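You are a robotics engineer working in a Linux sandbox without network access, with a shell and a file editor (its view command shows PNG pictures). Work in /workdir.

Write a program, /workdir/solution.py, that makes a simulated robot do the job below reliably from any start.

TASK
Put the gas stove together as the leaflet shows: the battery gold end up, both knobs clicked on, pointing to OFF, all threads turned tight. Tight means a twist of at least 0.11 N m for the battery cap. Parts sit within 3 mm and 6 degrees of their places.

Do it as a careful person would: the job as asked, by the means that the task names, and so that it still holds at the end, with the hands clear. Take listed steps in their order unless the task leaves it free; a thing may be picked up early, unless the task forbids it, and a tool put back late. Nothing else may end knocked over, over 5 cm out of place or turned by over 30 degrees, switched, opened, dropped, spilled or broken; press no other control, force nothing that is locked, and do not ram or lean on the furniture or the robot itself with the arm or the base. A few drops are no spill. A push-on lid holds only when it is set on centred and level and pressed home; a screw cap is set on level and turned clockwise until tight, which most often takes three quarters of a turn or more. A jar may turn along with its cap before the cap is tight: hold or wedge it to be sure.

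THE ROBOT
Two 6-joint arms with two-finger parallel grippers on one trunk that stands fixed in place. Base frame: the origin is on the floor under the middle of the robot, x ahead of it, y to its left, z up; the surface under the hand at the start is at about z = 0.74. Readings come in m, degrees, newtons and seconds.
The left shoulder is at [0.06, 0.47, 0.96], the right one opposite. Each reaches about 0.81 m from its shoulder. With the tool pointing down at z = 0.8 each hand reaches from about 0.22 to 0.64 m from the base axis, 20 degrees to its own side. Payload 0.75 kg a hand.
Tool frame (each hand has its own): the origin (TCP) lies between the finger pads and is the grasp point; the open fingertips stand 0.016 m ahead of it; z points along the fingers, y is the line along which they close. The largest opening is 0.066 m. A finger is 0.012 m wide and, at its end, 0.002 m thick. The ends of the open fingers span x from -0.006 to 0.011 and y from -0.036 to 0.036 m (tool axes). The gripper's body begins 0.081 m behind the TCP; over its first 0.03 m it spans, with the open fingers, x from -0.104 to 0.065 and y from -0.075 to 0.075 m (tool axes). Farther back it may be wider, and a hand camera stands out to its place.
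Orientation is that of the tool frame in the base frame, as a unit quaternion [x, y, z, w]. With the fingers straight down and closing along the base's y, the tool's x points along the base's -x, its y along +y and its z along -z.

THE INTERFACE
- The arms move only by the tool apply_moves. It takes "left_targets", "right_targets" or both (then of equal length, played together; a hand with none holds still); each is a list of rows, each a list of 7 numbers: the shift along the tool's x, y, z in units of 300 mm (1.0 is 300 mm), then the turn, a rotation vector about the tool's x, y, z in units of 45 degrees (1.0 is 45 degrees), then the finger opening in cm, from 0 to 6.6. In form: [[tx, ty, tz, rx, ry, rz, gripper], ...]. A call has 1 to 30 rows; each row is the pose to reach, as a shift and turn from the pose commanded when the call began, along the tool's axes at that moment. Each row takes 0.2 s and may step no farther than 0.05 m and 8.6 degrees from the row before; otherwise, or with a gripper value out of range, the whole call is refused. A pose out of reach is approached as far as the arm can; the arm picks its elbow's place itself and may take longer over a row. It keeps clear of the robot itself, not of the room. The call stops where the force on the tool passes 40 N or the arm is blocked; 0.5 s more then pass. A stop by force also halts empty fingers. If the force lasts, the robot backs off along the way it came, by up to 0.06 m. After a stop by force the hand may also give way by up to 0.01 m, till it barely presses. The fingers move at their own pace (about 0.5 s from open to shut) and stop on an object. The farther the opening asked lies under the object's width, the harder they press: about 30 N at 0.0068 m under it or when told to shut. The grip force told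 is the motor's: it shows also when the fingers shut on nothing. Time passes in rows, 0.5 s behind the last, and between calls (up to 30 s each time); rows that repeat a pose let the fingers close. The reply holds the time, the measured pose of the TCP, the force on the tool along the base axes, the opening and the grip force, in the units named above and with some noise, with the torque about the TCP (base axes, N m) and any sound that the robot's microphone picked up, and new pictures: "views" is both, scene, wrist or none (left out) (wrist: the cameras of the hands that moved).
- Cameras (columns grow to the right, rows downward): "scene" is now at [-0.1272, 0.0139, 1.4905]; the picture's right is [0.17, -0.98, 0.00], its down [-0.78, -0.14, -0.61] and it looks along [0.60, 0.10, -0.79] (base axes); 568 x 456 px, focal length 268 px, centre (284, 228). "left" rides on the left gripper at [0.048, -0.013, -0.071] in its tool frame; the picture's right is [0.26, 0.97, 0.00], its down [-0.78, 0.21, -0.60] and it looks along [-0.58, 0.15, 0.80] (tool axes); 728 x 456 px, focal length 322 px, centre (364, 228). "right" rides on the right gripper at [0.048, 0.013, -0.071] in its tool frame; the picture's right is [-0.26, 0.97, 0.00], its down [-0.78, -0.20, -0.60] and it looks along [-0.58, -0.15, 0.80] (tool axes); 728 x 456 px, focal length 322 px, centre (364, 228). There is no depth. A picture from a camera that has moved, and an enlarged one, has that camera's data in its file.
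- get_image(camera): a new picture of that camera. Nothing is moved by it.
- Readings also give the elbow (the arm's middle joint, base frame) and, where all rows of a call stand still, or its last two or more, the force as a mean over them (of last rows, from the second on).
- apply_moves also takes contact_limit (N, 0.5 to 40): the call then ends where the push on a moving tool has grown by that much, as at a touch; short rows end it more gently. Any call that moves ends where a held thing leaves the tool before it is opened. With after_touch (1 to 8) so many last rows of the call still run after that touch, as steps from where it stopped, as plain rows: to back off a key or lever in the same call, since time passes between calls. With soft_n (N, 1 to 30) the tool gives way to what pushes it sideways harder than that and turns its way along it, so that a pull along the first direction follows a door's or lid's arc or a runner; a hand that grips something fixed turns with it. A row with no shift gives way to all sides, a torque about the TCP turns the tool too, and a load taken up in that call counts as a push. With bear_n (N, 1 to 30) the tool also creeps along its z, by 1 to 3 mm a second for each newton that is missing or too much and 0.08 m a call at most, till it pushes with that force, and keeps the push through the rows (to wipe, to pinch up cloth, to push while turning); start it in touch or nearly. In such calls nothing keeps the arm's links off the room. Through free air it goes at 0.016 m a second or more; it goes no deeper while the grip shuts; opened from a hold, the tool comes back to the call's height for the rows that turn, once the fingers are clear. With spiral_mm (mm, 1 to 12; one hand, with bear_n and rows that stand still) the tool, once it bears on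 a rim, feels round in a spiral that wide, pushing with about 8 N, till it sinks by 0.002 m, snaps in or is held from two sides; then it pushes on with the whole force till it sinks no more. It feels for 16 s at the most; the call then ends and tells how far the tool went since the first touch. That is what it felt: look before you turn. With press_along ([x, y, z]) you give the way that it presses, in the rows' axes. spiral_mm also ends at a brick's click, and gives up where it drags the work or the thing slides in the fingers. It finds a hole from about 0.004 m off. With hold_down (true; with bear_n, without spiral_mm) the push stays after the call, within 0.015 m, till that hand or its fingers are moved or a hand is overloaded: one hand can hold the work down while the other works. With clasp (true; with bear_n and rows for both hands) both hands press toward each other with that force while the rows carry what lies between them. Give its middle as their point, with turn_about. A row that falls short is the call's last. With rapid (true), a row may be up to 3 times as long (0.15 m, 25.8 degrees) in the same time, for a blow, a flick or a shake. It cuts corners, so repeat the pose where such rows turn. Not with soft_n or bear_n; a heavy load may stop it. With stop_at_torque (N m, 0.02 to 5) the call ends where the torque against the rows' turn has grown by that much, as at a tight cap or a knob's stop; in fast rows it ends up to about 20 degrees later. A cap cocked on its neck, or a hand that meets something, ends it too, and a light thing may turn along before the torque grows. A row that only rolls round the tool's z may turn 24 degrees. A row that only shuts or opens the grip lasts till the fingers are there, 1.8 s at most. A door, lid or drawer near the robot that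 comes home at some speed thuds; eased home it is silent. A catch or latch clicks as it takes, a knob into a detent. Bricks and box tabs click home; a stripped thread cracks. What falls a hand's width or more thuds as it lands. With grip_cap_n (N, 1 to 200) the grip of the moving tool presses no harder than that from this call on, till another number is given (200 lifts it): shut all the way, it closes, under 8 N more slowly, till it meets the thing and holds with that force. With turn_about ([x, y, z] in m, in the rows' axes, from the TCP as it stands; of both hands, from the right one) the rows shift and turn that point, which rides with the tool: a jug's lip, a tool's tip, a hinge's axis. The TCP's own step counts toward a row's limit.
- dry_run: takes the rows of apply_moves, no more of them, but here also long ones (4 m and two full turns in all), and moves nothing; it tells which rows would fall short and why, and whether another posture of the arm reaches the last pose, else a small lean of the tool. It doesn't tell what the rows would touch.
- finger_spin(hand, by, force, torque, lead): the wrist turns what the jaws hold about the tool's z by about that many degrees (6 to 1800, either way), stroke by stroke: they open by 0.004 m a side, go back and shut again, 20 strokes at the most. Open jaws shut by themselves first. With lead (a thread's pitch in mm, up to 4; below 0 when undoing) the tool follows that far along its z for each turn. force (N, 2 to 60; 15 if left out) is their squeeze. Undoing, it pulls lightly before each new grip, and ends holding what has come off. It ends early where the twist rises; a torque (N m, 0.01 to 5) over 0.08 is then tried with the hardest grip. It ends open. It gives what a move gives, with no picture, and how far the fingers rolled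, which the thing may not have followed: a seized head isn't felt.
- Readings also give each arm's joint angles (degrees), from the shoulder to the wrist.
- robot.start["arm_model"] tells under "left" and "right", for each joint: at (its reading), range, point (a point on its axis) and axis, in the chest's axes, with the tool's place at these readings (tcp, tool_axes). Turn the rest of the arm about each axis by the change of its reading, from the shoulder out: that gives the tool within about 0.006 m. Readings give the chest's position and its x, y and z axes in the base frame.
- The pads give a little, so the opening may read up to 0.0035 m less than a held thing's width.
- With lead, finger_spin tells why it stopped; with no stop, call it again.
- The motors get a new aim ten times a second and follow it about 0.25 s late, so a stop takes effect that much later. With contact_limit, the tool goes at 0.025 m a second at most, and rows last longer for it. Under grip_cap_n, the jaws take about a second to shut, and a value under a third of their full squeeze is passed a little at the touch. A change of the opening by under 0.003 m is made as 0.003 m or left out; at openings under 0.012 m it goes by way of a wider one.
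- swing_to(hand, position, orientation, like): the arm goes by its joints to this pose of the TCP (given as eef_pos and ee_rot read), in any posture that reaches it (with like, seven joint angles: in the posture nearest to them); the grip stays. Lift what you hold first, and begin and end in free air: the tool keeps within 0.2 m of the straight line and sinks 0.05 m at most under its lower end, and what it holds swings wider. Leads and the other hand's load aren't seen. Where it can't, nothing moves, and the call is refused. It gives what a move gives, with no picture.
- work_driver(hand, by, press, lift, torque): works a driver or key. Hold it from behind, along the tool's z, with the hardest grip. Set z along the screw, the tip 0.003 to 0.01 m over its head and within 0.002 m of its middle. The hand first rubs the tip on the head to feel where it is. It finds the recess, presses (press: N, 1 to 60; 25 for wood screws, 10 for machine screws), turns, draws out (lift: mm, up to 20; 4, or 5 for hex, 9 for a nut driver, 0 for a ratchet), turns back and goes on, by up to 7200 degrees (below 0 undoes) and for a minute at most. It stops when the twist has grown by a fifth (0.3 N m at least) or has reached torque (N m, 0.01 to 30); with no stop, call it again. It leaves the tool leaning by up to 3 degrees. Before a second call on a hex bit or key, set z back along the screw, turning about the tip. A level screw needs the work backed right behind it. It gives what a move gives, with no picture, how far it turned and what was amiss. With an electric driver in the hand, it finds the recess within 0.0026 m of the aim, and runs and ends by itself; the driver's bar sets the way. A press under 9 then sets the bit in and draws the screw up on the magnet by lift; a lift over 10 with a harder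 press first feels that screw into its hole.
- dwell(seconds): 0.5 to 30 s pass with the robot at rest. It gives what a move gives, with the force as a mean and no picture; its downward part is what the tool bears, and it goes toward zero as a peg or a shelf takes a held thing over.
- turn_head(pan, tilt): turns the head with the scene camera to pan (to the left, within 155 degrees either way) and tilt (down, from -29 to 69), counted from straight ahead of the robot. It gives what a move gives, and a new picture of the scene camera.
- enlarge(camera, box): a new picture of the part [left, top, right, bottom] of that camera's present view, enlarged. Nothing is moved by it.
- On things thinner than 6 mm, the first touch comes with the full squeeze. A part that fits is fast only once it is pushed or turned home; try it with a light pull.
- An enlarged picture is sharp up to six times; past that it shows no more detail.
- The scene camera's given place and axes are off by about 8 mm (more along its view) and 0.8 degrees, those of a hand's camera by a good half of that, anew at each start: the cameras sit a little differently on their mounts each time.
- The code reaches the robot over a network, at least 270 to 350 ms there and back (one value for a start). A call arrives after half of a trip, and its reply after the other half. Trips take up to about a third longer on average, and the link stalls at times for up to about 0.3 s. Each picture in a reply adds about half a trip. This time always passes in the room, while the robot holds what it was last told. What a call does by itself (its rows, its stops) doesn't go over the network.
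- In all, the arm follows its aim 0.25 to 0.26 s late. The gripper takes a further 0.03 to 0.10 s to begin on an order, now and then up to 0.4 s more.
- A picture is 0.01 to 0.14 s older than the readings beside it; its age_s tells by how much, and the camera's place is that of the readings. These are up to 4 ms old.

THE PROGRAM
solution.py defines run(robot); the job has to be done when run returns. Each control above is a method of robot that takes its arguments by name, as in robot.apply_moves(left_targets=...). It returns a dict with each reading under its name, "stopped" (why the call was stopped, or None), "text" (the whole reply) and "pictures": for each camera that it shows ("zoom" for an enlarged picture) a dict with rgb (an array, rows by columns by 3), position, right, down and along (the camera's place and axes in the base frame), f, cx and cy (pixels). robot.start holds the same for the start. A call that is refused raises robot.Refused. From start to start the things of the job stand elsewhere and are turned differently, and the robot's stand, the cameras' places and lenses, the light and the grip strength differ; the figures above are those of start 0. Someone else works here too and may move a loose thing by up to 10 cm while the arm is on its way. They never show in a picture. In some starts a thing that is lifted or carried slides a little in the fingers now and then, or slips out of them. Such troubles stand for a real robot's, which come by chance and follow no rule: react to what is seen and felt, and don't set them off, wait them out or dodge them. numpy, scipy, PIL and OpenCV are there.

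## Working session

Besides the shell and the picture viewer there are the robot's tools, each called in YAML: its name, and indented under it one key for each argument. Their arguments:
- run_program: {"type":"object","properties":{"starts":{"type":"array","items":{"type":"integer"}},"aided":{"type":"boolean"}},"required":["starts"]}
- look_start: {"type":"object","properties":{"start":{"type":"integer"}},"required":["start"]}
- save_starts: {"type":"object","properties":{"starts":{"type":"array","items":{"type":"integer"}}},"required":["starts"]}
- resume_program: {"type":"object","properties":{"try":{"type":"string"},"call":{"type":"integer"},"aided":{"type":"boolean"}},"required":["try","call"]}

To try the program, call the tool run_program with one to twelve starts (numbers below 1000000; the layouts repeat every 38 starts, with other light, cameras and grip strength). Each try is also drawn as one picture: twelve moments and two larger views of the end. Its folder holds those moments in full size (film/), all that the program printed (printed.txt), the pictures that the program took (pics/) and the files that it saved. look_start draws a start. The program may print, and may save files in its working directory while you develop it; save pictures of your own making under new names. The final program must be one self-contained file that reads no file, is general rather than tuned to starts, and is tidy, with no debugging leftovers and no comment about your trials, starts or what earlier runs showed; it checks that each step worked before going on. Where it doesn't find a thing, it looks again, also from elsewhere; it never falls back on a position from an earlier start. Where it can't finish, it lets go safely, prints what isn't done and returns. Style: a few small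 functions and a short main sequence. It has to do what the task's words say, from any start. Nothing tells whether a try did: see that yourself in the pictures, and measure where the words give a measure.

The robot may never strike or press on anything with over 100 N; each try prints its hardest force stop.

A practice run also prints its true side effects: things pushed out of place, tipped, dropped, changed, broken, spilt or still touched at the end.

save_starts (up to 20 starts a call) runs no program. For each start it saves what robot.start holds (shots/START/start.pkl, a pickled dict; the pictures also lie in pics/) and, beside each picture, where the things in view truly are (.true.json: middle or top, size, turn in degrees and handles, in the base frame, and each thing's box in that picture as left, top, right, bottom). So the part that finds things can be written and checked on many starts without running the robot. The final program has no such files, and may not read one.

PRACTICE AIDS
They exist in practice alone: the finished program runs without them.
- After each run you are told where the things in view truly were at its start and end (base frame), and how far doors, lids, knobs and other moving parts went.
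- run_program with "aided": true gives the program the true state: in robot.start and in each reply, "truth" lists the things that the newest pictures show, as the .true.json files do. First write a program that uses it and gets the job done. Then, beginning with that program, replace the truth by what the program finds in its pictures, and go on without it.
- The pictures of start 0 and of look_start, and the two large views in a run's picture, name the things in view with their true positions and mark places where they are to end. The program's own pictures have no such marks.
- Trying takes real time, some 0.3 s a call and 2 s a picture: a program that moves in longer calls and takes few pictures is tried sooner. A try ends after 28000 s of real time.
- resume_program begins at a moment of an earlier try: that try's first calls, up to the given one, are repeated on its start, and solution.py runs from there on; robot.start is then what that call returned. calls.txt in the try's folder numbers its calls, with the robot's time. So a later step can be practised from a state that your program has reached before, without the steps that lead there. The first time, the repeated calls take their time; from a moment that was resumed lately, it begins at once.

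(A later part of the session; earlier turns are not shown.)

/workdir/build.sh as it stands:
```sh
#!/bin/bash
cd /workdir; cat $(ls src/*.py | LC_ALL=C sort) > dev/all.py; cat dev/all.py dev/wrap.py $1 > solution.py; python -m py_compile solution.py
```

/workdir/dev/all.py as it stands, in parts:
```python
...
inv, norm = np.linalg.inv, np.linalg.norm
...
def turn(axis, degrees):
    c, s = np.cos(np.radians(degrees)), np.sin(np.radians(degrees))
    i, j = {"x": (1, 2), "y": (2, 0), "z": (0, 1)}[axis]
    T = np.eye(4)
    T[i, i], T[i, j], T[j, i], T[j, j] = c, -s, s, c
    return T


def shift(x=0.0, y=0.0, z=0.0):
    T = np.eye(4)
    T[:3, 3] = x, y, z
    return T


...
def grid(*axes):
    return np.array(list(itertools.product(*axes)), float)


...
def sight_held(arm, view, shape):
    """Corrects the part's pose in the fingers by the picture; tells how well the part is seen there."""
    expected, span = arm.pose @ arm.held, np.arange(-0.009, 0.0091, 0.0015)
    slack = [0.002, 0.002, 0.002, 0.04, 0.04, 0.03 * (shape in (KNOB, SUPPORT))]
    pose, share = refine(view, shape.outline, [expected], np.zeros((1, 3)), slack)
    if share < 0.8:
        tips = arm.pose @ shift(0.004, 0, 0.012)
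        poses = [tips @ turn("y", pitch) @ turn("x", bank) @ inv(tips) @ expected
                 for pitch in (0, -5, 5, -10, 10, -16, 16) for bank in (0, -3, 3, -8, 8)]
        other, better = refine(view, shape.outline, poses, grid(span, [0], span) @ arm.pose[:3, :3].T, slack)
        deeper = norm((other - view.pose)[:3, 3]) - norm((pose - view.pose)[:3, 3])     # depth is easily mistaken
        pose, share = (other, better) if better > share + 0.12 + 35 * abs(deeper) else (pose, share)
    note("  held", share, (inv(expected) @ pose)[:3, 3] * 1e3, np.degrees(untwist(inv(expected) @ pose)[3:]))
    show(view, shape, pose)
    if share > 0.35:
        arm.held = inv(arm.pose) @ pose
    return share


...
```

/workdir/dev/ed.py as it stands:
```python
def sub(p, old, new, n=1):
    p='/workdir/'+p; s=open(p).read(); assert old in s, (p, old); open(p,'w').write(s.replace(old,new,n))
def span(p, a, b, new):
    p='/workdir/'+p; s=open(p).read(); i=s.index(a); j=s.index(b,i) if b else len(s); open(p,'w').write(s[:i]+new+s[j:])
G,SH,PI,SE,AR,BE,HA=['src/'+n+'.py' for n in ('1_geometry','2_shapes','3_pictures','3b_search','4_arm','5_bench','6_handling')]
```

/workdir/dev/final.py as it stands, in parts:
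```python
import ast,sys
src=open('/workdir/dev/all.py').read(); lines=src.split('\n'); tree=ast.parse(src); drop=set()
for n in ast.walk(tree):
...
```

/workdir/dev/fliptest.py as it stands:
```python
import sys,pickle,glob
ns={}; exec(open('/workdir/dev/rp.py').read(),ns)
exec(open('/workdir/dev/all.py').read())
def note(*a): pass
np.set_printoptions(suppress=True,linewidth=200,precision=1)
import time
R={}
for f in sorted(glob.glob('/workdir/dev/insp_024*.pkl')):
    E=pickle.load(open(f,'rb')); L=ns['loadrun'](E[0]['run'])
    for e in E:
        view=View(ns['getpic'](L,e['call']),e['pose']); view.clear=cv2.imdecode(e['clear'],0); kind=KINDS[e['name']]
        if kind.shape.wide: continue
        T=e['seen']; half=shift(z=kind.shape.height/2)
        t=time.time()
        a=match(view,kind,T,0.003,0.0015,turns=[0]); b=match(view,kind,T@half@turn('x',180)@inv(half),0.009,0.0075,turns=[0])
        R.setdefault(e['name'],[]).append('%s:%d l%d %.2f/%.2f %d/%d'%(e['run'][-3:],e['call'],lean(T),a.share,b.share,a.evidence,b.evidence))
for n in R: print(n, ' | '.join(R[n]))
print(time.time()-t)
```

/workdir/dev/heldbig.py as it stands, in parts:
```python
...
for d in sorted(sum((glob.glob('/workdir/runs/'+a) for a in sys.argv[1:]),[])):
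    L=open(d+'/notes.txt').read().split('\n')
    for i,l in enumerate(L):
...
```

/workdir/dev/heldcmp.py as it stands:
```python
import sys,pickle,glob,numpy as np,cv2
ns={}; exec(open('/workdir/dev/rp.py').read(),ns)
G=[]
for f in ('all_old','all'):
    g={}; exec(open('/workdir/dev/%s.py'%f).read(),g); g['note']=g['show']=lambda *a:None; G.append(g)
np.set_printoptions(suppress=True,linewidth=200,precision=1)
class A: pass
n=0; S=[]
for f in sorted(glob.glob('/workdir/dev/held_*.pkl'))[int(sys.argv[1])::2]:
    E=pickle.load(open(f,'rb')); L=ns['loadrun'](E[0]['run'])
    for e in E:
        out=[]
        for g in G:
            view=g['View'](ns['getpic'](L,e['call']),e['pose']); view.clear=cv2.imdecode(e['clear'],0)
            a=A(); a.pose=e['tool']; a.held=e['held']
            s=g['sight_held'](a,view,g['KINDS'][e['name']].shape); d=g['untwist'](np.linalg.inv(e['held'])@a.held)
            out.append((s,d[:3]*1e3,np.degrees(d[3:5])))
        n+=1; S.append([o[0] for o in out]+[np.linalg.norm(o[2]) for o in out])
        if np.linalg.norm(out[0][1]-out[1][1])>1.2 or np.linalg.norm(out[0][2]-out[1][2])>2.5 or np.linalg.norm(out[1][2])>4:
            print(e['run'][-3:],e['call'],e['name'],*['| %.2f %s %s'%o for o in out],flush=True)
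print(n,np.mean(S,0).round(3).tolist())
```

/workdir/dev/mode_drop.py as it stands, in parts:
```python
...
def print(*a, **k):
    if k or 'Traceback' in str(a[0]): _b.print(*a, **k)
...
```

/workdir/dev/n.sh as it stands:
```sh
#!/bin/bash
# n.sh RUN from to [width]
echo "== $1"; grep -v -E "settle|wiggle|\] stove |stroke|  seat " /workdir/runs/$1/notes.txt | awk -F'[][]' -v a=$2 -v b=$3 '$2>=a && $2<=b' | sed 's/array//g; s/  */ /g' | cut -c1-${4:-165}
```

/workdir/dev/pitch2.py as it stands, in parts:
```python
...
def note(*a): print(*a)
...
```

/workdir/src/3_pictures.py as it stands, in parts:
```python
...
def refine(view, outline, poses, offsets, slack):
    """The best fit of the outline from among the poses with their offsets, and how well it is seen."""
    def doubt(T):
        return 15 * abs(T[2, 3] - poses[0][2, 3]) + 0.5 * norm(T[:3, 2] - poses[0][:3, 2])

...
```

View /workdir/pics/a.png

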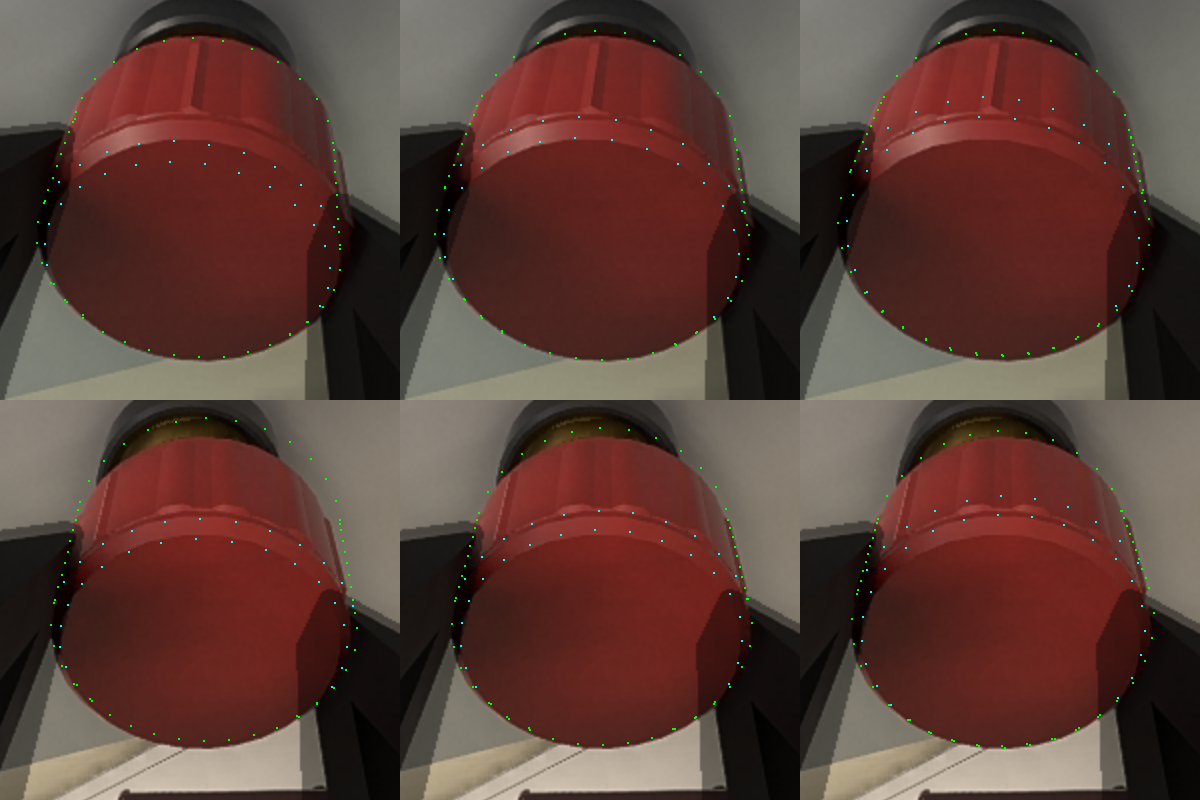

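```bash
cd /workdir && export OMP_NUM_THREADS=1 && python - <<'EOF'
exec(open('/workdir/dev/ed.py').read())
sub(PI,' + 0.5 * norm(T[:3, 2] - poses[0][:3, 2])','')
span(HA,'''    pose, share = refine(view, shape.outline, [expected], np.zeros''','''    note("  held"''','''    tips = arm.pose @ shift(0.004, 0, 0.012)
    tipped = [tips @ turn("y", pitch) @ turn("x", bank) @ inv(tips) @ expected
              for pitch in (0, -5, 5, -10, 10, -16, 16) for bank in (0, -3, 3, -8, 8)]
    pose, share = refine(view, shape.outline, [expected], np.zeros((1, 3)), slack)
    for poses in ([expected], tipped):      # it may have slid, and it may have tipped as well
        if share < 0.8:
            other, better = refine(view, shape.outline, poses, grid(span, [0], span) @ arm.pose[:3, :3].T, slack)
            deeper = norm((other - view.pose)[:3, 3]) - norm((pose - view.pose)[:3, 3])     # depth is easily mistaken
            pose, share = (other, better) if better > share + 0.12 + 35 * abs(deeper) else (pose, share)
''')
EOF
./build.sh; (python dev/heldcmp.py 0 > /tmp/h0 & python dev/heldcmp.py 1 > /tmp/h1; wait); cat /tmp/h0 /tmp/h1; for r in "019_start97 350 362" "019_start98 616 640" "023_start118 250 262" "024_start148 778 800"; do bash dev/n.sh $r 130; done
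```

```text
t97 352 large flame ring | 0.94 [-1.5 -0.2 -1.7] [1.6 5.2] | 0.94 [-1.5 -0.2 -1.7] [1.6 5.2]
t97 581 knob | 0.93 [-4.4  0.  -0.7] [0.1 0.6] | 0.93 [-4.1  0.1  0.5] [-0.4  0.6]
114 106 battery cap | 0.87 [ 1.7  0.3 -0.3] [ 0.6 -5.6] | 0.92 [ 1.4  0.3 -0.4] [ 0.2 -0.8]
120 95 battery cap | 0.62 [ 2.   0.1 -1.4] [0.7 0.7] | 0.71 [ 1.5 -1.  -1.4] [1.2 0.5]
120 425 large flame ring | 0.95 [ 6.3 -0.6 -1.8] [ -1.1 -18.1] | 0.95 [ 6.3 -0.6 -1.8] [ -1.1 -18.1]
178 103 battery cap | 0.89 [-0.2  0.   0.1] [ 0.  -8.6] | 0.90 [-0.9 -0.1 -0. ] [-0.3  0.2]
126 [0.796, 0.802, 0.986, 0.815]
t98 618 knob | 0.74 [-1.7  0.4  0.1] [-0.1 -8.4] | 0.77 [-2.3  0.1  0.6] [-1.   0.6]
112 456 large burner cap | 0.46 [0.2 0.2 0.3] [-0.2 -0.2] | 0.70 [ 2.3 -0.3 -0.1] [-0.5 -0.1]
115 225 drip ring | 0.71 [-0.1  2.1  1.7] [3.5 0.2] | 0.57 [-0.2 -0.3  3.6] [ 0.3 -0.1]
148 780 small burner cap | 0.39 [ 0.5 -0.5 -0.2] [-0.8  0.2] | 0.63 [ 3.8 -1.5 -0.2] [-0.4 -6.2]
148 857 small burner cap | 0.87 [-1.4 -1.9  0.7] [-8.2  5.1] | 0.87 [-1.4 -1.9  0.7] [-8.2  5.1]
221 114 battery cap | 0.83 [ 2.9  0.2 -0. ] [ 0.7 -9.4] | 0.95 [ 2.7 -0.1 -0.6] [-1.2 -1. ]
123 [0.81, 0.817, 0.945, 0.8]
== 019_start97
[350] gripped 0.0252 [-0.5 -0.38 0.47]
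[352] held 0.94 [-1.54 -0.19 -1.73] [1.63 5.19 0. ]
[355] put [ 0.12 -0.01 0.35] [-2.1 -1.4 3.7]
[359] plan large flame ring left direct 1.3 (0, 0, -0.023) 20 [382.01 -78.29 810. ] 0 [495.08 237.41 831.2 ] 0
[362] inspect large flame ring 0.88 [ 1.01 -0.11 0.23] turn [ 0.06 -0.1 0. ]
== 019_start98
[616] gripped 0.0108 [ 1.47 -1.2 1. ]
[618] held 0.74 [-1.75 0.4 0.08] [-0.11 -8.37 1. ]
[622] down [-0.48 0.41 -1.05] [-0.4 0.1 1.4]
[623] down [-0.48 0.11 0.06] [0.5 0.8 4.8]
[624] press [-0.42 -0.07 -1.03] [ 1.7 -0.2 8.3] []
[625] press [-0.49 -0.15 -1.13] [-2.5 2.3 11.4] []
[626] press [-0.24 -0.38 -1.13] [-0.9 0. 16.8] []
[627] press [-0.25 -0.28 -1.22] [-4.3 5.7 17.7] []
[628] press [ 0.28 -0.95 -1.22] [-6.9 6.8 17.8] []
[629] press [ 0.97 -1.53 -1.21] [-3.2 2.9 22.6] []
[630] press [ 1.29 -1.92 -1.31] [-4. 3.5 26.1] []
[631] press [ 1.69 -2.17 -1.31] [-5.9 6.2 29.4] []
[632] press [ 2.18 -2.79 -1.39] [-4.3 4.4 31. ] []
[633] press [ 2.61 -3.22 -1.38] [-5.6 4.7 34.8] []
[637] TROUBLE knob it is not fast
== 023_start118
[250] gripped 0.0017 [-0.44 -0.79 -0.76]
[252] held 0.78 [-3.42 1.58 0.94] [ 0.94 -0.83 -0. ]
[252] onto 0.49 [-0.2 -0.41 0.62]
[255] down [0.32 1.07 1.38] [1.8 1. 7.9]
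[261] sits drip ring 0.89 [ 1.36 0.73 -0.03] lean 0.4 turn -0.0 134.43 22.23
== 024_start148
[778] gripped 0.0333 [ 0.91 -0.78 -0.71]
[780] held 0.39 [ 0.47 -0.52 -0.16] [-0.8 0.22 0. ]
[780] onto 0.85 [ 0.24 -1.09 -0.66]
[784] down [1.35 1.22 1.94] [0.4 1.2 5.6]
[787] centred [ 0.53 -0.1 3.84] [ 4.9 2.7 -0.8]
[793] sits small burner cap 0.8 [ 1.33 -0.4 0.02] lean 3.61 turn -0.0001 9.22 19.98
[793] TROUBLE small burner cap it does not sit right
[800] leads [(([ 515.55, -141.73, 821.68]), 9, 0.98, 21)]
```

```bash
cd /workdir && export OMP_NUM_THREADS=1 && (timeout 500 python dev/stocktest.py '031_start1[78][25678]' '026_start16[0-4]' > /tmp/s0 2>&1 & timeout 500 python dev/fliptest.py > /tmp/s1 2>&1; wait); cat /tmp/s0; python - <<'EOF'
import re
for l in open('/tmp/s1'):
    m=re.findall(r'(\d+:\d+) l(\d+) (\S+)/(\S+) (-?\d+)/(-?\d+)',l)
    if m: print(l.split(m[0][0])[0],len(m),'would flip:',[x for x in m if float(x[3])>.6 and int(x[5])>int(x[4])+2],'min share',min(float(x[2]) for x in m))
EOF
grep -H -E "TROUBLE|OUT OF REACH" runs/026*/notes.txt runs/031*/notes.txt | grep -v "left the tool" | sed 's/runs\///; s/\/notes.txt//' | cut -c1-210
```

```text
Traceback (most recent call last):
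  File "/workdir/dev/stocktest.py", line 7, in <module>
    s=int(d.split('start')[1]); L=ns['loadrun'](d)
                                  ~~~~~~~~~~~~~^^^
  File "<string>", line 20, in loadrun
FileNotFoundError: [Errno 2] No such file or directory: '/workdir/runs/026_start160/log.pkl'
battery  10 would flip: [] min share 0.0
battery cap  10 would flip: [] min share 0.83
large base  12 would flip: [] min share 0.72
small base  14 would flip: [] min share 0.67
large flame ring  17 would flip: [] min share 0.82
small flame ring  13 would flip: [] min share 0.87
large burner cap  15 would flip: [] min share 0.78
small burner cap  27 would flip: [('148:631', '1', '0.94', '0.94', '20', '29'), ('148:653', '0', '0.97', '0.97', '15', '31'), ('148:693', '0', '0.92', '0.84', '16', '20'), ('148:733', '0', '0.81', '0.84', '3', '24'), ('148:808', '0', '0.78', '0.75', '5', '20'), ('148:846', '2', '0.92', '0.92', '4', '18'), ('148:967', '0', '0.95', '0.88', '15', '22'), ('148:1004', '0', '0.88', '0.87', '4', '28'), ('148:1044', '0', '0.93', '0.93', '5', '32')] min share 0.54
knob  16 would flip: [] min share 0.81
031_start175:[119] TROUBLE battery cap it is no longer as it was seen
031_start175:[253] TROUBLE drip ring it does not sit right
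031_start175:[308] TROUBLE drip ring it does not sit right
031_start176:[234] TROUBLE drip ring it does not sit right
031_start176:[304] TROUBLE large base something is in the fingers' way
031_start176:[353] TROUBLE small base it is no longer as it was seen
031_start176:[544] TROUBLE small burner cap it does not sit right
031_start178:[352] TROUBLE large base it is no longer as it was seen
031_start195:[453] TROUBLE small burner cap it does not sit right
031_start195:[495] TROUBLE small burner cap it does not sit right
031_start196:[69] TROUBLE battery it is no longer as it was seen
031_start199:[69] TROUBLE battery it is no longer as it was seengrep: runs/026*/notes.txt: No such file or directory
```

```bash
cd /workdir && export OMP_NUM_THREADS=1 && (timeout 400 python dev/stocktest.py '031_start17[2568]' '031_start18[127]' > /tmp/s0 2>&1 & timeout 400 python dev/stocktest.py '031_start19[569]' '024_start1[34][025]' > /tmp/s1 2>&1; wait); cat /tmp/s0 /tmp/s1; for r in "031_start175 238 253" "031_start175 290 308" "031_start176 218 234" "031_start176 293 304" "031_start176 528 544" "031_start195 438 453" "031_start195 478 495"; do bash dev/n.sh $r 120 | grep -v -E "flipped|inspect"; done
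```

```text
172 0.99 14 [] supports [np.float64(0.87), np.float64(0.86)] unmatched [] 19
175 0.99 14 [] supports [np.float64(0.87), np.float64(0.89)] unmatched [] 16
176 0.98 14 [] supports [np.float64(0.87), np.float64(0.87)] unmatched [] 15
178 0.99 14 [] supports [np.float64(0.86), np.float64(0.88)] unmatched [] 15
181 0.96 14 [] supports [np.float64(0.83), np.float64(0.8)] unmatched [] 18
182 0.99 14 [] supports [np.float64(0.87), np.float64(0.84)] unmatched [] 19
187 0.98 14 [] supports [np.float64(0.83), np.float64(0.84)] unmatched [] 17
130 0.98 14 [] supports [np.float64(0.84), np.float64(0.84)] unmatched [] 19
132 0.99 14 [] supports [np.float64(0.84), np.float64(0.87)] unmatched [] 17
145 0.98 13 ['small burner cap'] supports [np.float64(0.85), np.float64(0.89)] unmatched [] 18
195 0.99 14 [] supports [np.float64(0.86), np.float64(0.84)] unmatched [] 12
196 0.99 14 [] supports [np.float64(0.84), np.float64(0.84)] unmatched [] 18
199 0.98 14 [] supports [np.float64(0.86), np.float64(0.84)] unmatched [] 17
== 031_start175
[239] held 0.81 [ 3.25 -1.05 0.75] [-0.78 -0.52 -0. ]
[239] onto 0.49 [0.09 0.5 0.34]
[245] down [ 0.85 -1.92 2.53] [-0.8 1. 4.8]
[253] sits drip ring 0.86 [ 3.94 -4.13 0.05] lean 2.2 turn -0.0001 121.81 4.2
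[253] TROUBLE drip ring it does not sit right
== 031_start175
[308] sits drip ring 0.86 [ 6.03 -3.69 0.07] lean 2.12 turn -0.0001 122.9 16.42
[308] TROUBLE drip ring it does not sit right
== 031_start176
[223] gripped 0.0022 [-0.42 -0.53 -0.92]
[225] held 0.79 [1.87 0.88 1.25] [ 0.23 -0.55 -0. ]
[225] onto 0.39 [1.42 1.01 3.17]
[228] down [0. 0.99 0.51] [-1. -0.4 4.5]
[234] sits drip ring 0.9 [6.54 3.33 0.05] lean 2.08 turn 0.0 136.16 19.66
[234] TROUBLE drip ring it does not sit right
== 031_start176
[304] TROUBLE large base something is in the fingers' way
== 031_start176
[533] down [ 0.66 -0.47 3.38] [-0.1 -0.3 5.3]
[538] centred [0.67 0.82 3.86] [ 0.1 -0.8 -1.3]
[544] sits small burner cap 0.73 [ 3.28 1.43 -0. ] lean 1.16 turn 0.0001 -1.26 -12.76
[544] TROUBLE small burner cap it does not sit right
== 031_start195
[439] gripped 0.0333 [ 1.1 -1. -0.2]
[441] held 0.6 [-0.07 -0.18 0.1 ] [ 0.37 -0.07 -0. ]
[441] onto 0.94 [-1.09 2.17 0.53]
[445] down [ 0.54 -0.87 0.29] [-0.2 0.1 2.8]
[447] centred [0.31 0.24 1.4 ] [-7.5 8.1 0. ]
[453] sits small burner cap 0.94 [ 3.45 -0.3 0.01] lean 1.5 turn 0.0001 17.62 8.73
[453] TROUBLE small burner cap it does not sit right
== 031_start195
[479] held 0.85 [ 0.2 0.08 -0.4 ] [ 0.04 -0.68 0. ]
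[479] onto 0.88 [ 1.4 -0.68 -0.2 ]
[486] down [-0.28 0.14 0.97] [1. 0.5 1.4]
[489] centred [-0.1 -0.82 0.59] [ 7.5 6.2 -1.2]
[495] sits small burner cap 0.7 [ 3.42 -1.45 0.01] lean 0.94 turn 0.0001 -4.71 4.24
[495] TROUBLE small burner cap it does not sit right
```

```bash
cd /workdir && export OMP_NUM_THREADS=1 && sed 's#dev/all.py#dev/all_old.py#' dev/stocktest.py > /tmp/st_old.py && python /tmp/st_old.py 024_start145; ./build.sh && python dev/final.py && cp dev/final_solution.py solution.py && python -m py_compile solution.py && cp -r src src_bak12 && md5sum solution.py && wc -l solution.py && grep -n -E "note\(|show\(|keep\(|head_check|open\(" solution.py; sed -n '/^def sight_held/,/^def put_down/p' solution.py
```

```text
145 0.98 13 ['small burner cap'] supports [np.float64(0.85), np.float64(0.87)] unmatched [] 12
unused top: {'run'}
unused methods: []
unused attrs: set()
locate_leaflet unused {'eye'}
sight_fingers unused {'eye'}
overlook unused {'eye'}
1455 lines; longest [(143, 666), (139, 674), (138, 1136), (137, 1055), (137, 1049), (135, 1346), (135, 941), (134, 298), (133, 1091), (133, 944), (131, 1001), (131, 359)] over120: 50
bc8fafadc99034a5c66e8979fca17795  solution.py
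1454 solution.py
def sight_held(arm, view, shape):
    """Corrects the part's pose in the fingers by the picture; tells how well the part is seen there."""
    expected, span = arm.pose @ arm.held, np.arange(-0.009, 0.0091, 0.0015)
    slack = [0.002, 0.002, 0.002, 0.04, 0.04, 0.03 * (shape in (KNOB, SUPPORT))]
    tips = arm.pose @ shift(0.004, 0, 0.012)
    tipped = [tips @ turn("y", pitch) @ turn("x", bank) @ inv(tips) @ expected
              for pitch in (0, -5, 5, -10, 10, -16, 16) for bank in (0, -3, 3, -8, 8)]
    pose, share = refine(view, shape.outline, [expected], np.zeros((1, 3)), slack)
    for poses in ([expected], tipped):      # it may have slid, and it may have tipped as well
        if share < 0.8:
            other, better = refine(view, shape.outline, poses, grid(span, [0], span) @ arm.pose[:3, :3].T, slack)
            deeper = norm((other - view.pose)[:3, 3]) - norm((pose - view.pose)[:3, 3])     # depth is easily mistaken
            pose, share = (other, better) if better > share + 0.12 + 35 * abs(deeper) else (pose, share)
    if share > 0.35:
        arm.held = inv(arm.pose) @ pose
    return share


def sight_seat(bench, view, seat, onto=None):
    """The seat's pose as this view has it, from the holes and rims of the hob and from what the part goes onto."""
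    marks = moved(inv(seat) @ bench.stove, STOVE_EDGES)
    if not onto:
        return fit(view, lambda eye: marks, seat, [0.0007, 0.0007, 0.0004, 0.001, 0.001, 0.002], (6, 4, 2, 2))[0]
    foot, span = (0, 0, HOB + onto[1] - seat[2, 3]), np.arange(-0.0045, 0.0046, 0.0015)
    marks = marks[view.shows(carry(seat, marks[:, :3]))]
    pose, share = refine(view, lambda eye: np.vstack([marks, placed(onto[0], foot, eye)]), [seat],
                         grid(span, span, (-0.003, -0.0015, 0, 0.0015, 0.003)), [0.002, 0.002, 0.001] + [0.005] * 3)
    return shift(*(pose - seat)[:3, 3]) @ seat if share > 0.35 and apart(pose, seat) < 0.0055 else sight_seat(bench, view, seat)


def present(bench, part, arm, target, depth):
    """Brings the held part over the target and looks how it lies in the fingers; gives the view past it."""
    bench.travel(arm, shift(z=depth + 0.012) @ target @ inv(arm.held), part)
    view = arm.look()
    sight_held(arm, view, part.kind.shape)
    if not part.kind.shape.wide:
        view.hide(carry(arm.pose @ arm.held, part.kind.shape.edges[:, :3]))
    return view


def hover(arm, goal):
    """Brings the held part to rest at the goal from just above; tells whether the arm gets there."""
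    if apart(eased(arm.side, goal), goal) > 0.003:
        return False
    arm.settle(shift(z=0.003) @ goal, 0.0012, 2)
    arm.settle(goal, 0.0008, 4)
    return apart(arm.pose, goal) < 0.0035


def feel_in(arm, goal, enough):
    """Lowers the part to the goal; while it stands on a rim, circles and then pecks round. Tells whether it got there."""
    def height():
        return arm.pose[2, 3] - goal[2, 3]

    arm.move(shift(z=-0.002) @ goal, step=0.002)
    for radius in (0.002, 0.003, 0.0045):
        if height() > enough:
            arm.move(*[shift(*point) @ goal for point in circle(0, 0, max(height() - 0.004, -0.002), radius, 10)[:, :3]])
            arm.move(shift(z=-0.002) @ goal, step=0.002)
    for x, y in circle(0, 0, 0, 0.0023, 6)[[0, 3, 1, 4, 2, 5], :2]:
        if height() > enough:
            arm.settle(shift(x, y, height() + 0.003) @ goal, 0.001, 2)
            arm.move(shift(x, y, -0.002) @ goal, step=0.002)
    return height() < enough


def insert(bench, part, plan):
    """Puts the held part into its seat, and in the middle of its play if it is stacked; gives the tool's pose there."""
    arm, kind = plan.arm, part.kind
    depth, target = kind.entry - kind.rest, shift(z=kind.rest - kind.seat) @ plan.target
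    for _ in range(2):
        view = present(bench, part, arm, target, depth)
        goal = sight_seat(bench, view, target, kind.onto) @ inv(arm.held)
        if not hover(arm, shift(z=depth + 0.003) @ goal):
            continue
        levels = [depth - 0.008, 0] if depth > 0.0105 else [0]
        if all(feel_in(arm, shift(z=level) @ goal, min(depth / 2, 0.004)) for level in levels) or kind.shape.wide:
            if kind.shape in FLAMES + CAPS:
                goal = sight_seat(bench, view, target) @ inv(arm.held)
                arm.settle(shift(z=arm.pose[2, 3] + 0.001 - goal[2, 3]) @ goal, 0.0006, 3)
            return goal
    raise Trouble("it does not go in")


def put_down(bench, part, plan, pose):
```

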